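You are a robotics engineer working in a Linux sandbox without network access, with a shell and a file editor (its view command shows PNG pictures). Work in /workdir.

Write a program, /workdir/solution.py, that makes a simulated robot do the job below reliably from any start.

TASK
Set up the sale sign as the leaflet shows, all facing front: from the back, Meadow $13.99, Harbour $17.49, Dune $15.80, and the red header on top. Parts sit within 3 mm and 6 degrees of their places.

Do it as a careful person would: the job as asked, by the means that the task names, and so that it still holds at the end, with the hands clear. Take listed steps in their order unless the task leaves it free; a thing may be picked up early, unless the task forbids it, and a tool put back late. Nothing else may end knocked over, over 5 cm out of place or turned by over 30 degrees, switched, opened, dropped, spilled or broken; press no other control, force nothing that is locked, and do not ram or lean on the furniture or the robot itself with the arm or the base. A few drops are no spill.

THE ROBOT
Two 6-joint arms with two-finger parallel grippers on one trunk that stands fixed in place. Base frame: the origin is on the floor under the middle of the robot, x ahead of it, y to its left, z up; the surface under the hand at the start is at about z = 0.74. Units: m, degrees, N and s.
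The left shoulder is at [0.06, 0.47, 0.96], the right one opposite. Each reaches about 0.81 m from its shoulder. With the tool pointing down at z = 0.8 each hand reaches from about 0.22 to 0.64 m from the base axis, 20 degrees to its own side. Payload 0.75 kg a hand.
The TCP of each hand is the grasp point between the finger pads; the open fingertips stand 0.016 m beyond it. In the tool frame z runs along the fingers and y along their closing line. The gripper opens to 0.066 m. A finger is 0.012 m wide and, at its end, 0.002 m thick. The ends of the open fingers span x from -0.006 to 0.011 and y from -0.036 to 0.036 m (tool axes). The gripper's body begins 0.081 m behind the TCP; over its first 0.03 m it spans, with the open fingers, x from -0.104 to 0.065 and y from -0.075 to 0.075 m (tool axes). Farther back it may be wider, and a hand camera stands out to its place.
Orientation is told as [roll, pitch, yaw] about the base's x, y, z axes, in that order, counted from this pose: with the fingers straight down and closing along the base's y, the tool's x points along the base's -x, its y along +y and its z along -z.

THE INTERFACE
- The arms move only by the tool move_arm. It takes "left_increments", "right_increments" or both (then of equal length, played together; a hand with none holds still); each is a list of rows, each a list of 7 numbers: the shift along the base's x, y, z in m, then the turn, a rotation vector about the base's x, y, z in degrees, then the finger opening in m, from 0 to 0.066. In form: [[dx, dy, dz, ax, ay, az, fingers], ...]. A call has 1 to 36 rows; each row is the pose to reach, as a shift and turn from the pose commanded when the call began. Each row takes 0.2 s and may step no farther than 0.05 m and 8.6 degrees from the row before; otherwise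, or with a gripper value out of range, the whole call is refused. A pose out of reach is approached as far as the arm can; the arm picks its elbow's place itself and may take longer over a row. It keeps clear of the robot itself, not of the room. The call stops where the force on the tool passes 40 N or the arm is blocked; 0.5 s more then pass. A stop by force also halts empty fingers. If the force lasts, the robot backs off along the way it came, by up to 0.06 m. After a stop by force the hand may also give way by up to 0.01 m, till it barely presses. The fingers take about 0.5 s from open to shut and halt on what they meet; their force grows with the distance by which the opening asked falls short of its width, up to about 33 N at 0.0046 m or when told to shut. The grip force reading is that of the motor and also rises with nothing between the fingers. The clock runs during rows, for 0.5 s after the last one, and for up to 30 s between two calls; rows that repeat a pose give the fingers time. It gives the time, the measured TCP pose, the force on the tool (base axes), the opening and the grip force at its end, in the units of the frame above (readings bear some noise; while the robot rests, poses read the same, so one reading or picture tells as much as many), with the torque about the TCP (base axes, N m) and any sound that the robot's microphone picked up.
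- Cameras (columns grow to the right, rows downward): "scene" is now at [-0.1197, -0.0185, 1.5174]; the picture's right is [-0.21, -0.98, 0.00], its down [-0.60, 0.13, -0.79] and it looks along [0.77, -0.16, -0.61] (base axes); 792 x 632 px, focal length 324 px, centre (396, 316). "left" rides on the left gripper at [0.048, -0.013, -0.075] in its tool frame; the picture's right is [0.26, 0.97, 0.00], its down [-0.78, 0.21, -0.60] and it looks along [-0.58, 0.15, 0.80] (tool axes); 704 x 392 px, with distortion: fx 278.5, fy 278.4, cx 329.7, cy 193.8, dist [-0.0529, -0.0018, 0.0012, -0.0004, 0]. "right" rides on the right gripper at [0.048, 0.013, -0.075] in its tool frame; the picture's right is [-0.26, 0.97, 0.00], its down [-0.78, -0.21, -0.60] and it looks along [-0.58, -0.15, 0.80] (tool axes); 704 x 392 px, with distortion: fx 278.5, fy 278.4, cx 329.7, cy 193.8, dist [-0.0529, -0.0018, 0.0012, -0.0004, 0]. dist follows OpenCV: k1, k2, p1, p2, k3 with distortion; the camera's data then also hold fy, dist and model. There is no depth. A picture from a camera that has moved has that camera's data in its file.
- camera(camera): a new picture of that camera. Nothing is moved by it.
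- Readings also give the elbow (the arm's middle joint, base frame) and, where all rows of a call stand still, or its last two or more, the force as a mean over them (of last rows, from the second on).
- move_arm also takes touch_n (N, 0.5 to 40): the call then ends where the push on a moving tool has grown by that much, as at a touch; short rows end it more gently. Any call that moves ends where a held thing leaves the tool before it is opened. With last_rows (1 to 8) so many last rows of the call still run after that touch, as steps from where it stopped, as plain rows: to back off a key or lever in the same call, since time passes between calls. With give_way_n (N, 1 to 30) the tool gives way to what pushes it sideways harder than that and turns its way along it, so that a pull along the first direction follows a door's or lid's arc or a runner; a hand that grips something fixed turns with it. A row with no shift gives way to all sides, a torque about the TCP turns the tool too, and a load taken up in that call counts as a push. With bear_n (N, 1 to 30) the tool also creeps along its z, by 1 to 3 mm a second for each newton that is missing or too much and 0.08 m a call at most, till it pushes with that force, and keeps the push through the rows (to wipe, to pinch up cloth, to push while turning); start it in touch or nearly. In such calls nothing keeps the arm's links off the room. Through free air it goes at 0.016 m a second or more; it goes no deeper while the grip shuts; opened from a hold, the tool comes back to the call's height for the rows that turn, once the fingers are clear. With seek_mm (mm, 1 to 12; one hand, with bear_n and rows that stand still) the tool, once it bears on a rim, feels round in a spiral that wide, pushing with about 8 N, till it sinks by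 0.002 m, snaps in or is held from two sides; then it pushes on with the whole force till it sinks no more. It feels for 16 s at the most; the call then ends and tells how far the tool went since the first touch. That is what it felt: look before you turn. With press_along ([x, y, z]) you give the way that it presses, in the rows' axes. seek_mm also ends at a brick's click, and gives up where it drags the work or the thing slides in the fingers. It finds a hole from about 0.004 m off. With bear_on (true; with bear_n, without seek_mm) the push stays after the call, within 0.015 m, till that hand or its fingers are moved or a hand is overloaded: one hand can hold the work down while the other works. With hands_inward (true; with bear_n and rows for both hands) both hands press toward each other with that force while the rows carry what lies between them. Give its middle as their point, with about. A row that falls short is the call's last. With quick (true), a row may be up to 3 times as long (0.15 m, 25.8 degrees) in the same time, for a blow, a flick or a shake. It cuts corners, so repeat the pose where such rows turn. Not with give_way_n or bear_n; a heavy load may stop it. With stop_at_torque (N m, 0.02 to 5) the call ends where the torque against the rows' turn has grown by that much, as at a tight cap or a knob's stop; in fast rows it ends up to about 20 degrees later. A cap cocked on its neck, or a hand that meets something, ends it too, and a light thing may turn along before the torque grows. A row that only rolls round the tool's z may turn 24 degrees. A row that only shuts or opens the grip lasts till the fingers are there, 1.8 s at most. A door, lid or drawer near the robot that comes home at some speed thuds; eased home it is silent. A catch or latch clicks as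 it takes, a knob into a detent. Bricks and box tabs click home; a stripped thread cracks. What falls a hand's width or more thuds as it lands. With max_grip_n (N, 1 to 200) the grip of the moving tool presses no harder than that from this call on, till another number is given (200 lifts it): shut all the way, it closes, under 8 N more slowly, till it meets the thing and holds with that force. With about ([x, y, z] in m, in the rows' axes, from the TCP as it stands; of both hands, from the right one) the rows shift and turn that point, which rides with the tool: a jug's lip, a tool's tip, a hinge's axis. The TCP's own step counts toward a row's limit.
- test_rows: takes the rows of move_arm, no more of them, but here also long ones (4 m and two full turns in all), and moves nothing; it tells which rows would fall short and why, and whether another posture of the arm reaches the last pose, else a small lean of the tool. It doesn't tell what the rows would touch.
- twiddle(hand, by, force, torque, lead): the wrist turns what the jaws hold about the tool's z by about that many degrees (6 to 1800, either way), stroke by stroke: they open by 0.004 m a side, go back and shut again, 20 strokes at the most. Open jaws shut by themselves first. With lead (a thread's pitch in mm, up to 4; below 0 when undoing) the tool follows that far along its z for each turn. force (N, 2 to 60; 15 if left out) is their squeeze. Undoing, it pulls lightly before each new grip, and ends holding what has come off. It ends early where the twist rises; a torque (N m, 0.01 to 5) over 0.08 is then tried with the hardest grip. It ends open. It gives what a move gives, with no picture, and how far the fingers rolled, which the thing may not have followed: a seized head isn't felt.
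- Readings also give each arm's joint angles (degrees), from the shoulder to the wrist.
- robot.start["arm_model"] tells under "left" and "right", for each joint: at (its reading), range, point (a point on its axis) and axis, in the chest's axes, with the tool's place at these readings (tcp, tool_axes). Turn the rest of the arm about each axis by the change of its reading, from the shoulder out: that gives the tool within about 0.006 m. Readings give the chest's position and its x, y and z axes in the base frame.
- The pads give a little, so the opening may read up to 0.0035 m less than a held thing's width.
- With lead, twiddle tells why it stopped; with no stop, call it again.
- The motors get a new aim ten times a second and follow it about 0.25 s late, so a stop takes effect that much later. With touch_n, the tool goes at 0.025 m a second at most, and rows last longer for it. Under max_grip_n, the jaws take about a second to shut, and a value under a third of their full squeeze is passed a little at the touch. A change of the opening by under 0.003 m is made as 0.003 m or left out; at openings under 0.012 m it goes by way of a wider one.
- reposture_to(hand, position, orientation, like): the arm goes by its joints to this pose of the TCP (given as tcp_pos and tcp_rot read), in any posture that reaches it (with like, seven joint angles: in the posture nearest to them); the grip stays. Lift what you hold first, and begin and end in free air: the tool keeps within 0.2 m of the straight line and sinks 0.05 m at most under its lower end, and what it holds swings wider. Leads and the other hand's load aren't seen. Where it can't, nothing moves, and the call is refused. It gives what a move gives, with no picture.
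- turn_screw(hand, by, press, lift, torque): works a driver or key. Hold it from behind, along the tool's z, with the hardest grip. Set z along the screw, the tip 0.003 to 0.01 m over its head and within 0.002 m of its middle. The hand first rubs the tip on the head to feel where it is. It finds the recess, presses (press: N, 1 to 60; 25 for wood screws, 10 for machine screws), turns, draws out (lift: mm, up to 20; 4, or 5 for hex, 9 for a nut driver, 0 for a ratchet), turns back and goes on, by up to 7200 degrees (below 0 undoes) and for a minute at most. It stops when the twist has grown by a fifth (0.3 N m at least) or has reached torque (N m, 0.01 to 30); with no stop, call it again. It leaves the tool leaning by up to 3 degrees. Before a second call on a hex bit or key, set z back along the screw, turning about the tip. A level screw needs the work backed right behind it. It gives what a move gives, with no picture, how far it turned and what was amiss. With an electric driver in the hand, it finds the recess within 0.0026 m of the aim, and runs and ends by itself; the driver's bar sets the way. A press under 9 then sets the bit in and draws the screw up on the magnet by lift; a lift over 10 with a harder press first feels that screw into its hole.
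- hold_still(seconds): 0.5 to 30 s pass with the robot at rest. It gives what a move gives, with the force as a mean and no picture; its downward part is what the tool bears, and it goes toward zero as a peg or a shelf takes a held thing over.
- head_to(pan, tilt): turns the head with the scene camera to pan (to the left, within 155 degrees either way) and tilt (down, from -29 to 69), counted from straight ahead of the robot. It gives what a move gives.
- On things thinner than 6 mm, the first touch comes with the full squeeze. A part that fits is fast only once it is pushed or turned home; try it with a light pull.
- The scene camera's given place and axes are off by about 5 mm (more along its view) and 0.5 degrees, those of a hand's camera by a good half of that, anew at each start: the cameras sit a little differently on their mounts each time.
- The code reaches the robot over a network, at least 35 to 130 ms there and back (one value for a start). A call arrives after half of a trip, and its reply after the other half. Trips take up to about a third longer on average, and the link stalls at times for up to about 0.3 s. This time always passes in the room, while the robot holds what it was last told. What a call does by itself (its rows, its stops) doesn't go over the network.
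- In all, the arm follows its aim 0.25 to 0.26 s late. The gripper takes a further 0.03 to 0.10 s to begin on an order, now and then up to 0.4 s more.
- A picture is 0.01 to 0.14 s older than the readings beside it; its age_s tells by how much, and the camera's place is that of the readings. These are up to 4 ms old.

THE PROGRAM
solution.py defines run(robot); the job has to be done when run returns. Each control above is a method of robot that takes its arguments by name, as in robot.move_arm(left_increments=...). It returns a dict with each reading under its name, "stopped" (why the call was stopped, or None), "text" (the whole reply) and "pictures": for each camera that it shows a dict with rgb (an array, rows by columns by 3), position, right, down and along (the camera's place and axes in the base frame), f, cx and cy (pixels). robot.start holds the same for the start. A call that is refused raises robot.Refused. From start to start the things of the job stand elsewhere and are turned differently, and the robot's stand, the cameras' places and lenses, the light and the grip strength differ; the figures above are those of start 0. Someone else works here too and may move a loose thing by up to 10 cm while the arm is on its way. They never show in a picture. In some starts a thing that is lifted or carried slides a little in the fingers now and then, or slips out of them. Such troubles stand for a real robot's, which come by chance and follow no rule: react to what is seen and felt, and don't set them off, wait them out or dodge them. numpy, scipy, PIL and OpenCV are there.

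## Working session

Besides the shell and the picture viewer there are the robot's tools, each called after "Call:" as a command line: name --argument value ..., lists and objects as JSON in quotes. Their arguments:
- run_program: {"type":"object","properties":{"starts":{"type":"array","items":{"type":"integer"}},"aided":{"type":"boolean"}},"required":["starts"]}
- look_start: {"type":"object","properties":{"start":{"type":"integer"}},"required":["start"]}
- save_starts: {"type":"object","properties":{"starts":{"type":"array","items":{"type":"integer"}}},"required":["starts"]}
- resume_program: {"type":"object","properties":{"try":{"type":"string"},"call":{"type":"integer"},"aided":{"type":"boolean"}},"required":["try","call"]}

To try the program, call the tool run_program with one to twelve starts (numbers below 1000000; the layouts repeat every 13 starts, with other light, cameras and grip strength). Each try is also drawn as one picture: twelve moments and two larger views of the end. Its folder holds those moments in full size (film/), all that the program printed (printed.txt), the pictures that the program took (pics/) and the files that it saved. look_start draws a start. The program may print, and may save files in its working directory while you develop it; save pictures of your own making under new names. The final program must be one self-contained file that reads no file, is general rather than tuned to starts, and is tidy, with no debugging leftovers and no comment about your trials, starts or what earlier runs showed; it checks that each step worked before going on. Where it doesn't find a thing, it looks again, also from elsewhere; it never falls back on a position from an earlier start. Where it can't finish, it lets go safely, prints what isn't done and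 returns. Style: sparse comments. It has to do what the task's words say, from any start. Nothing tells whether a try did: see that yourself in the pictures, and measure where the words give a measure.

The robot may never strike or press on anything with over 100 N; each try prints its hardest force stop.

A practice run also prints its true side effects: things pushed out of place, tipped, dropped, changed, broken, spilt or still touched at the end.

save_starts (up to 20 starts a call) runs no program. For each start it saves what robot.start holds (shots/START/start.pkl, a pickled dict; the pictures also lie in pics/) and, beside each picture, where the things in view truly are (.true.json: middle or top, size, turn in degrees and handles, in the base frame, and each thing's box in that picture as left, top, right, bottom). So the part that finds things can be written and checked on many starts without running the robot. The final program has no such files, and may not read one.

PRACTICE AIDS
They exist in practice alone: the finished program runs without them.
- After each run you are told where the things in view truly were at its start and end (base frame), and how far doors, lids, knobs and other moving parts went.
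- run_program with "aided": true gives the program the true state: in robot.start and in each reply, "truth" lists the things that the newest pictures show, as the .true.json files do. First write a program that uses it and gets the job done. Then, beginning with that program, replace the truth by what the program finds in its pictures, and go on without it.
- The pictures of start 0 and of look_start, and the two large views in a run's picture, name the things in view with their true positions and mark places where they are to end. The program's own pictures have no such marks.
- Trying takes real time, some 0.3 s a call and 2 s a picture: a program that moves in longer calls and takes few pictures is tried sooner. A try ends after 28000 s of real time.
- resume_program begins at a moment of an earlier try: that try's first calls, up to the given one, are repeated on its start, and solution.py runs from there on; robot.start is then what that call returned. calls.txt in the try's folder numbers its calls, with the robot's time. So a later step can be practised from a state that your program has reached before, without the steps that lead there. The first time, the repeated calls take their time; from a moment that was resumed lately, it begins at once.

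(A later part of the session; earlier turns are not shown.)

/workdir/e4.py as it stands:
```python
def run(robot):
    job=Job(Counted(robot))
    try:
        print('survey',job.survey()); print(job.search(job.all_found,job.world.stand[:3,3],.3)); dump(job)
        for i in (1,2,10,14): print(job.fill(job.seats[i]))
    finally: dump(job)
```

View /workdir/v/a.png

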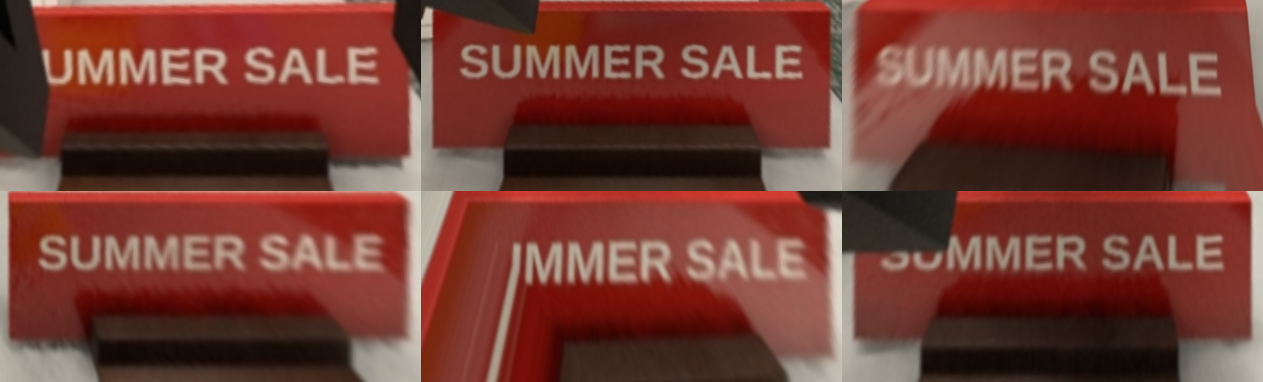

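```bash
cd /workdir; wc -l src/*.py dev.py e4.py; cat build.sh; cat src/a_base.py src/b_vision.py
```

```text
   83 src/a_base.py
  364 src/b_vision.py
   71 src/c_kin.py
   59 src/d_prints.py
  161 src/e_parts.py
  136 src/f_arm.py
  254 src/g_world.py
  222 src/h_plan.py
  218 src/i_job.py
   61 dev.py
    6 e4.py
 1635 total
#!/bin/bash
cd /workdir; cat src/[a-y]_*.py > core.py
if [ -n "$1" ]; then cat core.py "$@" > solution.py; python3 -m py_compile solution.py; fi
"""Set up the sale sign: three rows of a style block and four digits, then the header."""
import itertools

import cv2
import numpy as np
from numpy.linalg import inv, norm
from scipy.spatial.transform import Rotation

MM = 1e-3
DEG = np.pi / 180
TABLE_Z = 0.74
RNG = np.random.default_rng(0)


# ---------------------------------------------------------------- frames

def pose(p=(0, 0, 0), R=np.eye(3)):
    R, p = np.asarray(R, float), np.asarray(p, float)
    M = np.zeros(np.broadcast_shapes(R.shape[:-2], p.shape[:-1]) + (4, 4))
    M[..., :3, :3], M[..., :3, 3], M[..., 3, 3] = R, p, 1
    return M


def rot(axis, angle):
    c, s = np.cos(angle), np.sin(angle)
    i, j = (axis + 1) % 3, (axis + 2) % 3
    R = np.zeros(np.shape(angle) + (3, 3))
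    R[..., axis, axis] = 1
    R[..., i, i], R[..., i, j], R[..., j, i], R[..., j, j] = c, -s, s, c
    return R


def turn(axis, angle):
    return pose(R=rot(axis, angle))


def twist(x):
    x = np.asarray(x, float)
    return pose(x[..., :3], Rotation.from_rotvec(x[..., 3:]).as_matrix())


def untwist(M):
    return np.concatenate([M[..., :3, 3], Rotation.from_matrix(M[..., :3, :3]).as_rotvec()], -1)


def apply(M, P):
    return np.asarray(P, float) @ np.swapaxes(M[..., :3, :3], -1, -2) + (M[..., None, :3, 3] if np.ndim(P) > 1 else M[..., :3, 3])


def shifted(M, d):
    return pose(d) @ M


def yaw_of(M):
    return np.arctan2(M[1, 0] - M[0, 1], M[0, 0] + M[1, 1])


def tilt_of(M):
    return np.arccos(np.clip(M[2, 2], -1, 1))


def angle_between(A, B):
    return norm(untwist(inv(A) @ B)[..., 3:], axis=-1)


def unit(v):
    return v / np.maximum(norm(v, axis=-1, keepdims=True), 1e-12)


def spread(shift, angle):
    """Covariance of a pose, from standard deviations in mm and degrees."""
    return np.diag(np.r_[np.ones(3) * shift * MM, np.ones(3) * angle * DEG] ** 2)


def moved_cov(cov, M):
    """A pose covariance of frame A, told in the frame B = A @ M."""
    Rt, p = M[:3, :3].T, M[:3, 3]
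    A = np.block([[Rt, -Rt @ np.cross(np.eye(3), p)], [np.zeros((3, 3)), Rt]])
    return A @ cov @ A.T


def grid(*axes):
    return np.array(list(itertools.product(*axes)), float)


# ---------------------------------------------------------------- pictures

# One finger in the tool frame, y counted from half the opening: its blade and its root.
BLADE = np.array([[x, y, z] for z, xs, ys in ((15.5, (0, 10), (0, 2.2)), (-42, (-21, 22), (6, 26)))
                  for x in xs for y in ys]) * MM
ROOT = np.array([[x, y, z] for y in (6, 27) for x, z in
                 ((22, -42), (-21, -42), (-26, -62), (29, -48), (31, -56), (27, -64), (15, -70))]) * MM


def fingers(points, gap):
    return [points * [1, s, 1] + [0, s * gap / 2, 0] for s in (1, -1)]


def sample(image, uv):
    flat = np.asarray(uv, np.float32).reshape(-1, 2)
    padded = np.resize(flat, (-(-max(len(flat), 1) // 512), 512, 2))
    values = cv2.remap(image, padded, None, cv2.INTER_LINEAR, borderMode=cv2.BORDER_REPLICATE)
    return values.reshape((-1,) + image.shape[2:])[:len(flat)].reshape(np.shape(uv)[:-1] + image.shape[2:])


class Picture:
    def __init__(self, data):
        self.f = np.array([data["f"], data.get("fy", data["f"])])
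        self.centre = np.array([data["cx"], data["cy"]])
        self.dist = np.array(data.get("dist", np.zeros(5)), float)
        axes = np.array([data["right"], data["down"], data["along"]]).T
        self.told = self.cam = pose(data["position"], Rotation.from_matrix(axes).as_matrix())
        self.rgb = cv2.GaussianBlur(np.asarray(data["rgb"], np.float32), (0, 0), 0.6)
        self.grey = self.rgb.mean(2)
        self.free = np.zeros(self.grey.shape, np.float32)
        self.free[3:-3, 3:-3] = 1
        self.maps = {}

    def project(self, P):
        z = np.maximum(P[..., 2], 1e-3)
        x, y = P[..., 0] / z, P[..., 1] / z
        k1, k2, p1, p2, _ = self.dist
        r = np.minimum(x * x + y * y, 3.5)
        k = 1 + r * (k1 + k2 * r)
        uv = np.stack([x * k + 2 * p1 * x * y + p2 * (r + 2 * x * x),
                       y * k + 2 * p2 * x * y + p1 * (r + 2 * y * y)], -1)
        return np.clip(uv * self.f + self.centre, -3000, 3000)

    def pixels(self, P):
        return self.project(apply(inv(self.cam), P))

    def on_level(self, uv, z):
        matrix = np.array([[self.f[0], 0, self.centre[0]], [0, self.f[1], self.centre[1]], [0, 0, 1]])
        xy = cv2.undistortPoints(np.asarray(uv, float).reshape(-1, 1, 2), matrix, self.dist)[:, 0]
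        rays = np.c_[xy, np.ones(len(xy))] @ self.cam[:3, :3].T
        return self.cam[:3, 3] + rays * ((z - self.cam[2, 3]) / np.minimum(rays[:, 2:], -1e-3))

    def hide(self, hull, margin=4):
        """Leave out the pixels of a convex body, given by its corners in the camera's frame."""
        P = (hull[:, None, None] + (hull[None] - hull[:, None])[:, :, None] * np.linspace(0, 1, 7)[:, None]).reshape(-1, 3)
        P = P[(P[:, 2] > 0.004) & (np.hypot(P[:, 0], P[:, 1]) < 2 * P[:, 2])]
        if len(P):
            outline = cv2.convexHull(self.project(P).round().astype(np.int32))
            cv2.fillConvexPoly(self.free, outline, 0)
            cv2.polylines(self.free, [outline], True, 0, 2 * margin)

    def feature(self, name, blur=0):
        if (name, blur) not in self.maps:
            if blur:
                weight = cv2.GaussianBlur(self.free, (0, 0), blur) + 1e-6
                self.maps[name, blur] = cv2.GaussianBlur(self.feature(name) * self.free, (0, 0), blur) / weight
            elif name == "light":
                self.maps[name, blur] = np.log(self.grey + 8)
            else:
                self.maps[name, blur] = self.colour(name)
        return self.maps[name, blur]

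    def colour(self, name):
        """How much each pixel has of a part's colour, from 0 to 1."""
        if "chroma" not in self.maps:
            logs = np.log(cv2.GaussianBlur(self.rgb, (0, 0), 0.8) + 12)
            chroma = np.dstack([logs[..., 0] - logs[..., 1], logs[..., 1] - logs[..., 2]])
            plain = (self.free > 0) & (self.grey > 0.6 * np.percentile(self.grey, 92)) & (norm(chroma, axis=2) < 0.25)
            self.maps["chroma"] = chroma - (np.median(chroma[plain], 0) if plain.any() else 0)
            self.maps["white"] = np.median(self.grey[plain]) if plain.any() else self.grey.max()
        chroma = self.maps["chroma"]
        hue, width, strength, dimmest = COLOURS[name]
        off = (np.arctan2(chroma[..., 1], chroma[..., 0]) / DEG - hue + 180) % 360 - 180
        return (np.clip(2 - 2 * np.abs(off) / width, 0, 1) * np.clip(2 * norm(chroma, axis=2) / strength - 0.7, 0, 1)
                * np.clip(5 * (self.grey / self.maps["white"] / dimmest - 0.8), 0, 1)).astype(np.float32)


# Hue and its half width in degrees, strength, and least brightness against the table.
COLOURS = {"meadow": (82, 25, 0.5, 0.3), "harbour": (-135, 50, 0.2, 0.25),
           "dune": (-8, 35, 0.2, 0.45), "header": (5, 35, 0.8, 0.12)}


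class Model:
    """What a thing looks like, in its own frame: oriented edge points and groups of shaded points."""

    def __init__(self):
        self.edge = np.zeros((0, 3))
        self.along = np.zeros((0, 3))
        self.sides = np.zeros((0, 2, 3))
        self.sign = np.zeros(0)
        self.shades = []

    def add_line(self, a, b, sides, step, sign=0):
        """sign: +1 if the picture is darker to the left of a -> b, as seen from outside."""
        a, b = np.array(a, float), np.array(b, float)
        n = max(1, int(norm(b - a) / step))
        end = 0.5 if sign else 1.0
        self.edge = np.r_[self.edge, a + (b - a) * ((np.arange(n) + end) / (n - 1 + 2 * end))[:, None]]
        self.along = np.r_[self.along, np.tile(unit(b - a), (n, 1))]
        self.sides = np.r_[self.sides, np.tile(np.array(sides, float), (n, 1, 1))]
        self.sign = np.r_[self.sign, np.full(n, sign)]

    def add_outline(self, corners, normal, step, sign=0):
        for a, b in zip(corners, np.roll(corners, -1, 0)):
            if norm(b - a) > 0.6 * step or not sign:
                self.add_line(a, b, (normal, normal), step, sign)

    def add_shade(self, feature, points, values, normal=None):
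        self.shades.append((feature, np.array(points, float), np.array(values, float), normal))

    def hidden(self, points, eye):
        return np.zeros(len(points), bool)

    def edges_from(self, eye):
        """The edge points, and which of them face the eye."""
        return self.edge, np.einsum("nkj,nj->nk", self.sides, unit(eye - self.edge)).max(1) > 0.12

    def shades_from(self, eye):
        return [(feature, P, values) for feature, P, values, normal in self.shades
                if normal is None or unit(eye - P.mean(0)) @ normal > 0.15]


def behind_box(points, eye, box, half):
    """Which points a box (its pose, half sizes) hides from the eye."""
    P, e = apply(inv(box), points), apply(inv(box), eye)
    d = e - P
    d[np.abs(d) < 1e-9] = 1e-9
    a, b = (-half - P) / d, (half - P) / d
    near, far = np.minimum(a, b).max(1), np.maximum(a, b).min(1)
    return (near < far) & (far > 0) & (near < 1)


def unseen(model, points, eye, screens):
    out = model.hidden(points, eye)
    for box, half in screens:
        out = out | behind_box(points, eye, box, half)
    return out


def likeness(pic, groups, K, blur):
    """Mean correlation between the shaded points and the picture, for each pose K (model to camera)."""
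    total, count = 0, 0
    for feature, P, values in groups:
        uv = pic.project(apply(K, P))
        w = sample(pic.free, uv)
        seen = sample(pic.feature(feature, blur), uv)
        n = w.sum(-1, keepdims=True) + 1e-6
        a = values - (w * values).sum(-1, keepdims=True) / n
        b = seen - (w * seen).sum(-1, keepdims=True) / n
        r = (w * a * b).sum(-1) / np.sqrt(((w * a * a).sum(-1) + 0.1) * ((w * b * b).sum(-1) + 1e-3 * n[..., 0]))
        total, count = total + r * np.minimum(n[..., 0] / 40, 1), count + 1
    return total / max(count, 1)


def open_groups(model, eye, screens):
    groups = []
    for feature, P, values in model.shades_from(eye):
        keep = ~unseen(model, P, eye, screens)
        if keep.sum() > 10:
            groups.append((feature, P[keep], values[keep]))
    return groups


def search(pic, model, K, cov, screens=(), rounds=9, n=250):
    """Coarse pose by the cross-entropy method, about K with covariance cov."""
    groups = open_groups(model, inv(K)[:3, 3], screens)
    if not groups:
        return K
    some = groups[0][1]
    some = some[sample(pic.free, pic.project(apply(K, some))) > 0][::7]
    some = some if len(some) else groups[0][1][::7]
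    prior, mean = inv(cov), np.zeros(6)
    cov = cov * 2
    for _ in range(rounds):
        x = np.r_[[mean], RNG.multivariate_normal(mean, cov, n)]
        Ks = K @ twist(x)
        scatter = np.median(pic.project(apply(Ks[:40], some)).std(0))
        blur = int(np.clip(2 ** np.floor(np.log2(scatter / 3 + 1e-6)), 1, model.coarsest))
        score = likeness(pic, groups, Ks, blur) - 0.002 * np.einsum("ni,ij,nj->n", x, prior, x)
        best = x[np.argsort(-score)[:n // 10]]
        mean, cov = best.mean(0), 0.7 * np.cov(best.T) + 0.25 * cov
    return K @ twist(mean)


def find_edges(pic, uv, tangent, sign, reach):
    """The nearest strong edge across each point: its offset in pixels, its strength, the normals."""
    normal = np.c_[-tangent[:, 1], tangent[:, 0]]
    s = np.arange(-reach - 1, reach + 1.01, 0.5)
    wide = np.where(sign == 0, 1.5, 0.5)[:, None, None, None]
    at = (uv[:, None, None] + normal[:, None, None] * s[:, None, None]
          + tangent[:, None, None] * wide * np.arange(-1, 2)[:, None])
    profile = sample(pic.rgb, at).mean(2)
    slope = profile[:, 2:] - profile[:, :-2]
    g = np.where(sign[:, None] == 0, norm(slope, axis=2) / 3 ** 0.5, slope.mean(2) * sign[:, None])
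    s = s[1:-1]
    peak = (g[:, 1:-1] >= g[:, 2:]) & (g[:, 1:-1] > g[:, :-2])
    k = np.argmax(np.sqrt(np.maximum(g[:, 1:-1], 0)) * peak * np.exp(-0.7 * (s[1:-1] / reach) ** 2), 1) + 1
    i = np.arange(len(k))
    a, b, c = g[i, k - 1], g[i, k], g[i, k + 1]
    return s[k] + np.clip(0.25 * (a - c) / np.minimum(a - 2 * b + c, -1e-6), -0.5, 0.5), b * peak[i, k - 1], normal


class Fit:
    def __init__(self, K, info, support, count):
        self.K, self.info, self.support, self.count = K, info, support, count


def track(pic, model, K, cov, screens=(), reaches=(5, 3, 2, 2), anchor=None):
    """Fit the model's edges to the picture. cov is that of the pose `anchor` (K if not given)."""
    anchor, prior = K if anchor is None else anchor, inv(cov)
    steps = twist(np.eye(6) * 1e-5)
    info, support, count = np.zeros((6, 6)), 0, 0
    for reach in reaches:
        eye = inv(K)[:3, 3]
        P, keep = model.edges_from(eye)
        uv = pic.project(apply(K, P))
        keep &= sample(pic.free, uv) > 0.99
        keep[keep] = ~unseen(model, P[keep], eye, screens)
        count = keep.sum()
        if count < 12:
            return Fit(K, np.zeros((6, 6)), 0, count)
        P, uv = P[keep], uv[keep]
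        tangent = unit(pic.project(apply(K, P + 1e-4 * model.along[keep])) - uv)
        offset, strength, normal = find_edges(pic, uv, tangent, model.sign[keep], reach)
        target = uv + normal * offset[:, None]
        trust = np.clip(strength / 5 - 0.2, 0, 1)
        for _ in range(3):
            uv = pic.project(apply(K, P))
            r = ((target - uv) * normal).sum(1)
            J = ((pic.project(apply(K @ steps, P)) - uv) * normal).sum(2).T / 1e-5
            w = trust / (1 + (r / (reach / 4)) ** 2) / (reach / 3) ** 2
            info = J.T @ (J * w[:, None])
            K = K @ twist(np.linalg.solve(info + prior, J.T @ (w * r) - prior @ untwist(inv(anchor) @ K)))
        support = np.mean((np.abs(r) < 0.8) & (trust > 0.1))
    return Fit(K, info, support, count)


def locate(pic, model, K, cov, screens=(), tries=2, enough=0.6):
    """The best of a few coarse searches, each followed by the edge fit."""
    best = None
    for _ in range(tries):
        fit = track(pic, model, search(pic, model, K, cov, screens), cov * 4, screens, anchor=K)
        if best is None or fit.support > best.support:
            best = fit
        if best.support > enough:
            break
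    return best


# ---------------------------------------------------------------- the stand

# The stand's frame: origin under the middle of its front edge, x to the back, y to the left.
HALF_WIDTH = 0.125
STEP_X = np.array([0, 65.9, 131.8, 197.8, 224]) * MM
STEP_Z = np.array([21.7, 33.8, 45.8, 57.6]) * MM
FOOT_Z = 2.6 * MM
POCKET_X = 33.2 * MM
POCKET_Y = np.array([84.5, 12.1, -20.0, -62.1, -94.2]) * MM
POCKET_HALF = np.array([[13.5, 28.5]] + [[13.5, 13.5]] * 4) * MM
POCKET_DEPTH = 8.3 * MM
SLOT_X = 212.1 * MM
SLOT_HALF = np.array([3.5, 101.0]) * MM
DOLLAR = ("46.5,40.4 44.8,41.3 44,44 42.5,46.9 39.4,48.3 36.7,48 33.8,45.6 32.2,41.4 26.9,41.2 27.6,43.8 "
          "30,45 29.2,48.8 26.2,47.8 23.7,44.6 22.9,41.3 20.5,41.1 20.6,39.6 23.1,39.4 23.8,35.7 25,33.6 "
          "28.1,32 31,32.2 33.4,33.5 34.6,35.2 36,39.3 40.7,39.4 40.5,38.1 38.1,36.3 38.8,32.8 42.1,34 "
          "43.4,35.5 44.5,39.2")
UP, FRONT, LEFT = np.array([0, 0, 1.]), np.array([-1., 0, 0]), np.array([0, 1., 0])


def polygon(text):
    return np.array([pair.split(",") for pair in text.split()], float) * MM


def inside(outline, points):
    outline = (outline / MM).astype(np.float32)
    return np.array([cv2.pointPolygonTest(outline, (x / MM, y / MM), False) > 0 for x, y in points[:, :2]])


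def rectangle(x, y, z, hx, hy):
    return np.array([[x - hx, y - hy, z], [x + hx, y - hy, z], [x + hx, y + hy, z], [x - hx, y + hy, z]])


def stand_height(P, pockets=True):
    x, y = P[..., 0], P[..., 1]
    step = np.clip(np.searchsorted(STEP_X, x) - 1, 0, 3)
    z = STEP_Z[step]
    if pockets:
        in_row = (step < 3) & (np.abs(x - STEP_X[step] - POCKET_X) < POCKET_HALF[0, 0])
        z = z - POCKET_DEPTH * (in_row & (np.abs(y[..., None] - POCKET_Y) < POCKET_HALF[:, 1]).any(-1))
    return np.where((x > 0) & (x < STEP_X[4]) & (np.abs(y) < HALF_WIDTH), z, 0)


class Stand(Model):
    coarsest = 8
    least_likeness, least_support = 0.5, 0.66

    def __init__(self):
        super().__init__()
        w, dollar = HALF_WIDTH, polygon(DOLLAR)
        circle = np.array([24.3, -41.1]) * MM + 2.65 * MM * rot(2, np.arange(10) * np.pi / 5)[:, :2, 0]
        self.add_line((0, -w, FOOT_Z), (0, w, FOOT_Z), (FRONT, FRONT), 5 * MM)
        points, values = [], []
        for i, z in enumerate(STEP_Z):
            x0, x1 = STEP_X[i:i + 2]
            self.add_outline(rectangle((x0 + x1) / 2, 0, z, (x1 - x0) / 2, w), UP, 4 * MM)
            low = STEP_Z[i - 1] if i else FOOT_Z
            for s in (1, -1):
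                self.add_line((x0, s * w, low), (x0, s * w, z), (FRONT, s * LEFT), 3 * MM)
            riser = grid([x0], np.linspace(-0.12, 0.12, 14), [(z + low) / 2])
            top = grid([x0 + 5 * MM, x1 - 5 * MM], np.linspace(-0.12, 0.12, 14), [z])
            points += [riser, top]
            values += [np.zeros(len(riser)), np.full(len(top), 0.35)]
            if i == 3:
                break
            x = x0 + POCKET_X
            for y, (hx, hy) in zip(POCKET_Y, POCKET_HALF):
                self.add_outline(rectangle(x, y, z, hx, hy), UP, 2.5 * MM)
                self.add_line((x + hx, y - hy, z - POCKET_DEPTH), (x + hx, y + hy, z - POCKET_DEPTH), (UP, UP), 5 * MM)
                wall = grid([x + hx], y + np.array([-0.7, 0, 0.7]) * hy, [z - POCKET_DEPTH / 2])
                rim = grid(x + np.array([-8, 8]) * MM, y + np.array([-1, 1]) * (hy + 2.4 * MM), [z])
                points += [wall, rim]
                values += [np.full(3, -0.2), np.full(4, 0.35)]
            for outline, step in ((dollar, 3.2 * MM), (circle, 2.2 * MM)):
                self.add_outline(np.c_[outline + [x0, 0], np.full(len(outline), z + 0.2 * MM)], UP, 1.6 * MM, -1)
                lo, hi = outline.min(0) - step, outline.max(0) + step
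                marks = grid(np.arange(lo[0], hi[0], step), np.arange(lo[1], hi[1], step), [z])
                points.append(marks + [x0, 0, 0])
                values.append(np.where(inside(outline, marks), 1, 0.35))
        self.add_outline(rectangle(SLOT_X, 0, STEP_Z[3], *SLOT_HALF), UP, 4 * MM)
        sides = grid(np.arange(5, 220, 12) * MM, [-w - 6 * MM, w + 6 * MM], [0])
        sides[:, 2] = stand_height(sides * [1, 0, 1], False)
        around = np.r_[grid([-20 * MM, -10 * MM], np.linspace(-w, w, 18), [0]), sides,
                       grid([STEP_X[4] + 8 * MM], np.linspace(-w, w, 12), [STEP_Z[3]])]
        self.add_shade("light", np.concatenate(points + [around]), np.concatenate(values + [np.ones(len(around))]))

    def hidden(self, points, eye):
        rays = points[:, None] + unit(eye - points)[:, None] * (np.geomspace(1.5, 70, 14) * MM)[:, None]
        return (rays[..., 2] < stand_height(rays) - 0.1 * MM).any(1)


class Fingertips(Model):
    """The outline of the open fingers, which shows how the camera sits on the hand."""

    def __init__(self, gap):
        super().__init__()
        tip, tip_out, heel, back, knee = np.array(
            [[9.8, 0, 15.5], [9.6, 2.6, 15.5], [0, 0, 15.5], [-21.1, 5.8, -42.5], [21.1, 26.3, -41]]) * MM
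        for s in (1, -1):
            for a, b, t0, t1, step, sign in ((tip, heel, 0.1, 0.9, 1.2, s), (heel, back, 0.04, 0.6, 2.5, s),
                                             (tip_out, knee, 0.05, 0.55, 2.5, -s)):
                ends = [(a + t * (b - a)) * [1, s, 1] + [0, s * gap / 2, 0] for t in (t0, t1)]
                self.add_line(*ends, (-UP, -UP), step * MM, sign)
```

```bash
cd /workdir; cat src/c_kin.py src/f_arm.py
```

```text
# ---------------------------------------------------------------- the arms' geometry

SHOULDER = {"left": np.array([0.06, 0.47, 0.96]), "right": np.array([0.06, -0.47, 0.96])}
UPPER, FOREARM, HAND = np.array([0.05955, 0, 0.3]), 0.3, 0.1998
JOINT_AXES = (2, 1, 1, 0, 1, 0)
DOWN = np.diag([-1., 1, -1])


def chain(hand, q):
    """The frames of the six joints, and the tool's pose."""
    links = (SHOULDER[hand], (0, 0, 0), UPPER, (FOREARM, 0, 0), (0, 0, 0), (0, 0, 0))
    frames, M = [], np.eye(4)
    for j, (axis, link) in enumerate(zip(JOINT_AXES, links)):
        M = M @ pose(link, rot(axis, q[..., j]))
        frames.append(M)
    return frames, M @ pose((HAND, 0, 0), rot(1, np.pi / 2))


def forward(hand, q):
    return chain(hand, q)[1]


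def jacobian(hand, q):
    frames, tool = chain(hand, q)
    axes = np.array([M[:3, axis] for M, axis in zip(frames, JOINT_AXES)])
    return np.c_[np.cross(axes, tool[:3, 3] - np.array(frames)[:, :3, 3]), axes].T


def wrist(hand, T):
    return T[..., :3, 3] - T[..., :3, 2] * HAND - SHOULDER[hand]


def wrist_reach(hand, T):
    return norm(wrist(hand, T), axis=-1)


def wrist_radius(hand, T):
    return norm(wrist(hand, T)[..., :2], axis=-1)


def joints(hand, T):
    w = wrist(hand, T)
    upper, kink = norm(UPPER), np.arctan2(UPPER[0], UPPER[2])
    bend = np.arccos(np.clip(((w * w).sum(-1) - upper ** 2 - FOREARM ** 2) / (2 * upper * FOREARM), -1, 1))
    waist = np.arctan2(w[..., 1], w[..., 0])
    shoulder = (np.arctan2(np.hypot(w[..., 0], w[..., 1]), w[..., 2]) - kink
                - np.arctan2(FOREARM * np.sin(bend), upper + FOREARM * np.cos(bend)))
    elbow = bend + kink - np.pi / 2
    M = np.swapaxes(rot(2, waist) @ rot(1, shoulder + elbow), -1, -2) @ T[..., :3, :3] @ rot(1, -np.pi / 2)
    return np.stack([waist, shoulder, elbow, np.arctan2(M[..., 1, 0], -M[..., 2, 0]),
                     np.arccos(np.clip(M[..., 0, 0], -1, 1)), np.arctan2(M[..., 0, 1], M[..., 0, 2])], -1)


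def dead_band(q):
    """Where each joint rests against its aim after it has turned forwards, and backwards."""
    upper = UPPER[0] * np.cos(q[1]) + UPPER[2] * np.sin(q[1])
    fore = FOREARM * np.cos(q[1] + q[2])
    hand = HAND * (np.cos(q[1] + q[2]) * np.cos(q[4]) - np.sin(q[1] + q[2]) * np.sin(q[4]) * np.cos(q[3]))
    forwards = [-0.15, -0.15 + 2.27 * upper - 0.4 * hand, -0.64 + 1.7 * fore + 1.76 * hand, -0.15, -0.14 + 0.4 * hand, -0.12]
    backwards = [0.15, 0.42 + 5 * upper + 3.93 * fore + 0.9 * hand, -0.12 + 2.82 * fore + 1.77 * hand, 0.15, 0.27 + 1.15 * hand, 0.12]
    return np.array(forwards) * DEG, np.array(backwards) * DEG


def between(A, B, step=0.03, angle=6 * DEG, least=1):
    """Poses along the straight line from A to B, without A."""
    shift, spin = B[:3, 3] - A[:3, 3], Rotation.from_matrix(B[:3, :3] @ A[:3, :3].T).as_rotvec()
    n = max(least, int(np.ceil(max(norm(shift) / step, norm(spin) / angle))))
    t = np.arange(1, n + 1)[:, None] / n
    return pose(A[:3, 3] + t * shift, Rotation.from_rotvec(t * spin).as_matrix() @ A[:3, :3])


# ---------------------------------------------------------------- an arm

OPEN = 0.066
PAD = np.array([4.9, 0, 13]) * MM
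LIMITS = np.array([[-85, -95, -69, -165, 12, -165], [85, 69, 70, 165, 120, 165]]) * DEG
REACH = 0.602
MIDDLE_POSTURE = np.array([0, 0.6, -0.2, 0, 1, 0])


def box_points(low, high, step=16):
    axes = [np.linspace(a, b, int(np.ceil((b - a) / step)) + 1) for a, b in zip(low, high)]
    P = grid(*axes)
    return P[((P == low) | (P == high)).any(1)] * MM


# The hand without its fingers, in the tool frame: rail, camera, second camera, wrist.
BODY = np.concatenate([box_points((-30, -75, -115), (30, 75, -81)), box_points((38, -21, -90), (65, 21, -69)),
                       box_points((-112, -22, -150), (-30, 22, -94)), box_points((-35, -30, -230), (35, 30, -110), 24)])
FINGER = np.concatenate([BLADE[:4] + t * (BLADE[4:] - BLADE[:4]) for t in (0, 0.1, 0.2, 0.35, 0.5, 0.75)] + [ROOT])


def tool_pose(p, tilt=0, yaw=0):
    """The tool's pose with its pads at p, pointing down, then tilted away from the robot and turned."""
    return pose(p, rot(2, yaw) @ rot(1, -np.asarray(tilt)) @ DOWN) @ pose(-PAD)


def corrected(hand, q, errors):
    """The tool's true pose at these readings. errors: the joints' offsets and gains, and a shift of the tool."""
    return forward(hand, q + errors[..., :6] + errors[..., 6:12] * (q - MIDDLE_POSTURE)) @ pose(errors[..., 12:])


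class Arm:
    def __init__(self, robot, hand):
        self.robot, self.hand = robot, hand
        self.side = 1 if hand == "left" else -1
        self.errors = np.zeros(15)
        self.held = None
        self.note(robot.start)
        self.opening = OPEN
        self.aim = forward(hand, self.q - np.mean(dead_band(self.q), 0))
        self.nominal_mount = self.mount = inv(forward(hand, self.q)) @ Picture(robot.start["pictures"][hand]).told

    def note(self, reply):
        angles = Rotation.from_euler("xyz", reply[self.hand + "_tcp_rot"], degrees=True)
        self.q = joints(self.hand, pose(reply[self.hand + "_tcp_pos"], angles.as_matrix() @ DOWN))
        self.gap = reply[self.hand + "_finger_gap"]

    @property
    def pose(self):
        return corrected(self.hand, self.q, self.errors)

    def readings_for(self, T):
        q = joints(self.hand, T @ pose(-self.errors[12:]))
        q = (q - self.errors[:6] + self.errors[6:12] * MIDDLE_POSTURE) / (1 + self.errors[6:12])
        return q

    def send(self, aims, **options):
        """Play absolute aims as rows. False if the arm was stopped."""
        for i in range(0, len(aims), 36):
            part = np.array(aims[i:i + 36])
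            turns = Rotation.from_matrix(part[:, :3, :3] @ self.aim[:3, :3].T).as_rotvec(degrees=True)
            rows = np.c_[part[:, :3, 3] - self.aim[:3, 3], turns, np.full(len(part), self.opening)]
            reply = self.robot.move_arm(**{self.hand + "_increments": rows.tolist()}, **options)
            self.note(reply)
            self.aim = part[-1]
            if reply["stopped"]:
                print(f"The {self.hand} arm stopped: {reply['stopped']}")
                self.aim = forward(self.hand, self.q - np.mean(dead_band(self.q), 0))
                return False
        return True

    def follow(self, path):
        """Move through true poses, leading each joint by what its friction and load will hold it back."""
        q, aims = self.q, [self.aim]
        lag = q - joints(self.hand, self.aim)
        for i, goal in enumerate(self.readings_for(np.array(path))):
            goal = np.clip(goal, *(LIMITS + np.array([[-4, -4, -4, -4, -4, -4], [4, 0.8, 4, 4, 4, 4]]) * DEG))
            forwards, backwards = dead_band(goal)
            if i == 0 and len(path) < 3:
                forwards, backwards = np.minimum(forwards, lag), np.maximum(backwards, lag)
            change = (np.where(goal > q, forwards, backwards) - lag) * np.minimum(np.abs(goal - q) / (0.12 * DEG), 1)
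            if abs(change[1]) > 0.8 * DEG:
                aims += list(between(aims[-1], forward(self.hand, q - lag - 0.85 * change), 0.048, 8.4 * DEG))
            q, lag = goal, lag + change
            aims += list(between(aims[-1], forward(self.hand, q - lag), 0.048, 8.4 * DEG))
        return self.send(aims[1:] + aims[-1:])

    def line(self, *poses, step=0.012):
        return self.follow(np.concatenate([between(A, B, step, 4 * DEG) for A, B in zip((self.pose,) + poses, poses)]))

    def miss(self, T):
        return norm(apply(self.pose, PAD) - apply(T, PAD))

    def settle(self, T, tolerance=MM, tries=3):
        for _ in range(tries):
            if self.miss(T) < tolerance and angle_between(self.pose, T) < DEG:
                break
            self.line(T)
        return self.miss(T) < 3 * tolerance

    def relax(self):
        """Stop pressing on what the tool touches."""
        lag = np.clip(self.q - joints(self.hand, self.aim), *dead_band(self.q))
        self.send(list(between(self.aim, forward(self.hand, self.q - lag), 0.02)))

    def set_opening(self, opening, **options):
        self.opening = float(np.clip(opening, 0, OPEN))
        self.send([self.aim], **options)

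    def restate_aim(self):
        """Tell the robot an absolute aim where the arm is, so that errors of the increments don't add up."""
        aim = forward(self.hand, self.q - np.mean(dead_band(self.q), 0))
        angles = Rotation.from_matrix(aim[:3, :3] @ DOWN).as_euler("xyz", degrees=True)
        try:
            self.note(self.robot.reposture_to(hand=self.hand, position=aim[:3, 3].tolist(), orientation=angles.tolist()))
            self.aim = aim
        except self.robot.Refused:
            pass

    def picture(self):
        pic = Picture(self.robot.camera(camera=self.hand)["pictures"][self.hand])
        pic.cam = self.pose @ self.mount
        for hull in fingers(BLADE, self.gap) + fingers(ROOT, self.gap):
            pic.hide(apply(inv(self.mount), hull))
        return pic

    def find_mount(self):
        """Fit the camera's place on the hand to the outline of the open fingers."""
        pic = Picture(self.robot.camera(camera=self.hand)["pictures"][self.hand])
        K = inv(self.nominal_mount)
        fit = track(pic, Fingertips(self.gap), K, moved_cov(spread(2, 0.1), K), reaches=(12, 8, 5, 3, 2, 2))
        if fit.support > 0.6:
            self.mount = inv(fit.K)
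        return fit.support > 0.6
```

```bash
cd /workdir; cat src/d_prints.py src/e_parts.py
```

```text
# ---------------------------------------------------------------- the parts

# Darkness of the prints from 0 to 9, row by row: digits in 1 mm cells, blocks in 2 mm, the leaflet in 20 mm.
PRINTS = {
    "0": "0001466641000 0017999997200 0069975799600 0299710179820 0499400049950 0699200029960 "
         "0799200018970 0799200028970 0899100018970 0799200028970 0799200029960 0699300039950 "
         "0399500069930 0189842499700 0049999999300 0004899973000 0000023200000",
    "1": "0000134430000 0002689950000 0048999950000 0288559950000 0262049950000 0000049950000 "
         "0000049950000 0000049950000 0000049950000 0000039950000 0000049950000 0000049950000 "
         "0000049950000 0122259962220 0399999999982 0388888888871 0011111111110",
    "2": "0002567652000 0048999998400 0289965799820 0599500169940 0355200049950 0000000059940 "
         "0000000289820 0000002799500 0000038996100 0000489951000 0004998400000 0049983000000 "
         "0289830000000 0699844444430 1899999999970 1788888899970 0011100111000",
    "3": "0002455542000 0048999997300 0389855699710 0698300179930 0343000059940 0000000069930 "
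         "0000022489510 0000278984100 0000289985200 0000123489720 0000000049950 0233000029970 "
         "2898100039970 0699622379950 0289998999710 0026889875100 0000122210000",
    "4": "0000000333200 0000004898400 0000028999400 0000069899400 0000497599400 0002893399400 "
         "0006950299400 0049710399400 0179300399400 0595000399400 3995222599621 4999888999985 "
         "3777777899874 0000000399500 0000000399400 0000000387300 0000000011000",
    "5": "0233444444300 0488777777500 0599755555300 0699300110000 0698200000000 0698212211000 "
         "0799567764200 0799877898510 0677533479830 0222100049960 0000000029971 0111000029970 "
         "1565100049960 1699532489930 0379877999500 0035788864000 0001223210000",
    "7": "0244333444430 0699999999970 0588877789970 0111111149940 0000000179710 0000000499300 "
         "0000002896000 0000006982000 0000039950000 0000079920000 0000399600000 0000699400000 "
         "0001899100000 0002998000000 0003997000000 0004886000000 0000110000000",
    "8": "0013555542000 0158988887300 0499743599720 0799300179930 0798200059940 0699300069930 "
         "0279732489500 0038988996100 0148977797300 0599511269830 1898100039960 2997000029981 "
         "2998100039980 0799511169950 0389977799720 0026888875200 0000122210000",
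    "9": "0002456531000 0048999986100 0389855799500 0699400279820 1898100049940 1897100039950 "
         "1898200049960 0699510279970 0389966799970 0048999759960 0002443129960 0000000039940 "
         "0245100069920 0499622599600 0179988997200 0026899862000 0000122100000",
    "meadow top": "00000000000000000000000000 00000000000000000000000000 00000000000000000000000000 "
                  "00022210000011110000000000 01899987641122111111000000 01999998888533222245100000 "
                  "00146888988544333476652000 00000001257765544788888700 00000000000135677888888600 "
                  "00000000000000001222110000 00000000000000000000000000 00000000000000000000000000",
    "meadow front": "00000000000000000000000000 00000000000000010000000000 07507300000000080010000000 "
                    "07717344616717490746618170 07554385515828082608554550 07172353344737381737181820 "
                    "00000002001011110120020100",
    "harbour top": "00000144463000000000000000 00000141058100000000000000 00000077468000000000000000 "
                   "00000048018000000000000000 00000049117200000000000000 00000569647300000000000000 "
                   "00000479755410022000000000 00000037755554677510000000 00000000266557777773000000 "
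                   "00000000004668877666100000 00000000000157886666400000 00000000000001356666300000",
    "harbour front": "00000000000000000000000000 00000000000110000000000000 07107000000541001000000000 "
                     "08438157175577346728071840 08548147280432680448081800 07007547370455463628391800 "
                     "01001021220012002201220100",
    "dune top": "00000022242000000000000000 00000131035000000000000000 00000045345000000000000000 "
                "00000035016100000000000000 00000136215200000000000000 00000566555300000000000000 "
                "00000597555410000000000000 00000038865553111100000000 00000000267553111132000000 "
                "00000000004755323454000000 00000000000057644555400000 00000000000000356666400000",
    "dune front": "00000000000000000000000000 00077761000000000000000000 00083058030040334400441000 "
                  "00082009282082673935638000 00082008282092650747858100 00082047183292650736512000 "
                  "00077762058582650632765000",
    "leaflet": "133313320000000000000 100033000331322300032 028630033101543004552 159940067633664006763 "
               "168821166633562016663 222223111332222311122 112111033421421104410 125541055632554105530 "
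               "156631166643553015520 112311123432232111211 100167610011126664000 100188741110128885001 "
               "111288821111129885001 111256721121127775111",
}
DIGITS = [name for name in PRINTS if name.isdigit()]
BLOCKS = ["meadow", "harbour", "dune"]
PART_HEIGHT = 28 * MM
HOLDER_FLOOR = 6 * MM
BEVEL = 1.1 * MM
UNDERLINE = rectangle(-9.8 * MM, 0, 0, 0.75 * MM, 7.95 * MM)


def bitmap(name):
    return np.array([[int(c) / 9 for c in row] for row in PRINTS[name].split()], np.float32)


def top_print(digit, P):
    """The darkness of a cube's top at these points."""
    uv = np.stack([7 - P[..., 1] / MM, 10 - P[..., 0] / MM], -1)
    line = np.clip((UNDERLINE[2, :2] - UNDERLINE.mean(0)[:2] - np.abs(P[..., :2] - UNDERLINE.mean(0)[:2])) / MM + 0.5, 0, 1)
    return sample(np.pad(bitmap(digit), 1), uv) + 0.8 * line.prod(-1)


class Part(Model):
    """A printed box, with the origin in its middle, x to its back and z to its top."""
    coarsest = 4

    def __init__(self, name):
        super().__init__()
        self.name = name
        self.half = np.array([13, 13, 14] if name in DIGITS else [13, 28, 14] if name in BLOCKS else [3, 100, 35]) * MM
        self.least_likeness, self.least_support = (0.6, 0.66) if name in DIGITS else (0.5, 0.66) if name in BLOCKS else (0.7, 0.5)
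        axes, r = np.eye(3), self.half - BEVEL
        for k, a, b in itertools.product(range(3), (1, -1), (1, -1)):
            u, v = a * axes[k - 1], b * axes[k - 2]
            self.add_line((u + v - axes[k]) * r, (u + v + axes[k]) * r, (u, v), max(2 * MM, r[k] / 20))
        self.rim = len(self.edge)
        if name in DIGITS:
            self.print_digit()
        elif name in BLOCKS:
            top, front = bitmap(name + " top").ravel(), bitmap(name + " front").ravel()
            across = np.arange(25, -26, -2)
            self.add_shade("light", grid(np.arange(11, -12, -2), across, [14]) * MM, -top, UP)
            self.add_shade("light", grid(np.arange(11, -2, -2), across, [-13])[:, ::-1] * MM, -front, FRONT)
        else:
            self.coarsest = 16

    def print_digit(self):
        def on_front(P):
            return np.c_[np.full(len(P), -self.half[0]), 0.94 * P[:, 1], 0.94 * P[:, 0] + 3.4 * MM]

        fine = cv2.resize(np.pad(bitmap(self.name), 2), None, fx=10, fy=10, interpolation=cv2.INTER_CUBIC)
        for contour in cv2.findContours((fine > 0.48).astype(np.uint8), cv2.RETR_LIST, cv2.CHAIN_APPROX_NONE)[0]:
            column, row = (contour[:, 0].T - 4.5) / 10
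            P = np.c_[11 - row, 8 - column, np.full(len(row), 14)] * MM
            for a, b in zip(P[:-8:14], P[8::14]):
                self.add_line(a, b, (UP, UP), 1, 1)
                self.add_line(*on_front(np.array([a, b])), (FRONT, FRONT), 1, 1)
        self.add_outline(UNDERLINE + self.half[2] * UP, UP, 2.6 * MM, 1)
        P = grid(np.arange(-11.3, 12, 1.5), np.arange(-10.5, 11, 1.5), [14]) * MM
        self.add_shade("light", P, -top_print(self.name, P), UP)
        P = P[P[:, 0] > -8.5 * MM]
        self.add_shade("light", on_front(P), -top_print(self.name, P), FRONT)

    def rounded_edges(self, eye):
        """The way from each rounded edge's axis to where it is seen, and how squarely its two faces meet the eye."""
        ray, sides = unit(eye - self.edge[:self.rim]), self.sides[:self.rim]
        facing = np.sort(np.einsum("nkj,nj->nk", sides, ray), 1)
        ridge, out = unit(sides.sum(1)), unit(np.cross(self.along[:self.rim], ray))
        return np.where(facing[:, :1] < 0, out * np.sign((out * ridge).sum(1))[:, None], ridge), facing

    def edges_from(self, eye):
        P, keep = super().edges_from(eye)
        out, facing = self.rounded_edges(eye)
        keep[:self.rim] = (facing[:, 0] * facing[:, 1] < 0) | (facing[:, 0] > 0.2)
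        return np.r_[P[:self.rim] + BEVEL * out, P[self.rim:]], keep

    def shades_from(self, eye):
        groups = super().shades_from(eye)
        if self.name not in DIGITS:
            out, facing = self.rounded_edges(eye)
            outline = facing[:, 0] * facing[:, 1] < 0
            P, out = self.edge[:self.rim][outline], out[outline]
            offsets = np.array([-4, -1.5, 1.5, 4]) * MM * (2 if self.name == "header" else 1)
            groups.insert(0, (self.name, np.concatenate([P + (d + BEVEL) * out for d in offsets]), np.repeat(1. * (offsets < 0), len(P))))
        return groups

    def corners(self):
        return grid(*np.c_[-self.half, self.half])


MODELS = {name: Part(name) for name in DIGITS + BLOCKS + ["header"]}
STAND = Stand()
DISC = np.array([p for p in grid(range(-12, 13), range(-12, 13)) if norm(p) < 12.4])
DIGIT_TURNS = np.arange(36) * 10 * DEG


def standardised(rows):
    return unit(rows - rows.mean(-1, keepdims=True))


DIGIT_VIEWS = standardised(np.array([[top_print(digit, DISC @ rot(2, a)[:2, :2] * MM) for a in DIGIT_TURNS] for digit in DIGITS]))


def level_view(pic, height, step=MM, radius=0.33):
    """The picture as seen from above on the surface height(P): points, pixels, and where it is seen well."""
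    ticks = np.arange(-radius, radius, step)
    eye = pic.cam[:3, 3]
    P = np.dstack([*np.meshgrid(eye[0] + ticks, eye[1] + ticks, indexing="ij"), np.zeros((len(ticks),) * 2)])
    P[..., 2] = height(P)
    local = apply(inv(pic.cam), P)
    uv = pic.project(local)
    distance = norm(local, axis=2)
    good = (sample(pic.free, uv) > 0.99) & (local[..., 2] > 0.45 * distance) & (distance < radius) & (eye[2] - P[..., 2] > 0.33 * distance)
    return P, uv, good


def digit_guesses(pic, ground):
    """Rough poses of the upright cubes in a picture, each with its likeliest digits."""
    P, uv, good = level_view(pic, lambda P: ground(P) + PART_HEIGHT)
    grey = sample(pic.grey, uv)
    white = cv2.morphologyEx(grey, cv2.MORPH_CLOSE, np.ones((7, 7)))
    dark = (1 - grey / (white + 1)) * good
    ink = cv2.GaussianBlur(dark * (white > 0.45 * np.percentile(pic.grey, 90)), (0, 0), 4.5)
    peaks = (ink == cv2.dilate(ink, np.ones((13, 13)))) & (ink > 0.08) & (cv2.blur(1. * good, (25, 25)) > 0.85)
    peaks[:20] = peaks[-20:] = peaks[:, :20] = peaks[:, -20:] = False
    shifts, guesses = grid(range(-5, 6), range(-5, 6)).astype(int), []
    for peak in np.argwhere(peaks):
        at = (peak + shifts[:, None] + DISC).astype(int)
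        scores = DIGIT_VIEWS @ standardised(dark[at[..., 0], at[..., 1]]).T
        best = np.unravel_index(scores.argmax(), scores.shape)
        if scores[best] > 0.6:
            order = np.argsort(-scores.max((1, 2)))[:3]
            guess = []
            for i in order[scores.max((1, 2))[order] > scores[best] - 0.1]:
                a, s = np.unravel_index(scores[i].argmax(), scores[i].shape)
                guess.append((DIGITS[i], pose(P[tuple(peak + shifts[s])] - PART_HEIGHT / 2 * UP, rot(2, DIGIT_TURNS[a]))))
            guesses.append(guess)
    return guesses


def colour_guesses(pic, name, ground):
    """Rough places of the patches that have a part's colour and about its size."""
    half = MODELS[name].half
    count, _, stats, centres = cv2.connectedComponentsWithStats((pic.feature(name, 1) * pic.free > 0.4).astype(np.uint8))
    places = []
    for area, centre in sorted(zip(stats[1:, 4], map(tuple, centres[1:])), reverse=True)[:4]:
        p = pic.on_level([centre], TABLE_Z + half[2])[0]
        p = pic.on_level([centre], ground(p) + half[2] + (HOLDER_FLOOR if name == "header" else 0))[0]
        size = area * (norm(p - pic.cam[:3, 3]) / pic.f[0]) ** 2 / (4 * half[1] * half[2])
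        if 0.15 < size < 3:
            places.append(p)
    return places


class Sighting:
    """A model fitted to a picture: its pose in the base frame, and how well it explains the picture."""

    def __init__(self, pic, model, fit, screens=()):
        self.model, self.fit, self.pose = model, fit, pic.cam @ fit.K
        groups = open_groups(model, inv(fit.K)[:3, 3], screens)
        self.likeness = likeness(pic, groups, fit.K, 0) if groups else 0
        self.score = self.likeness + 0.5 * fit.support
        margin = min(self.likeness - model.least_likeness, fit.support - model.least_support)
        self.good, self.clear = margin > 0, margin > 0.1
```

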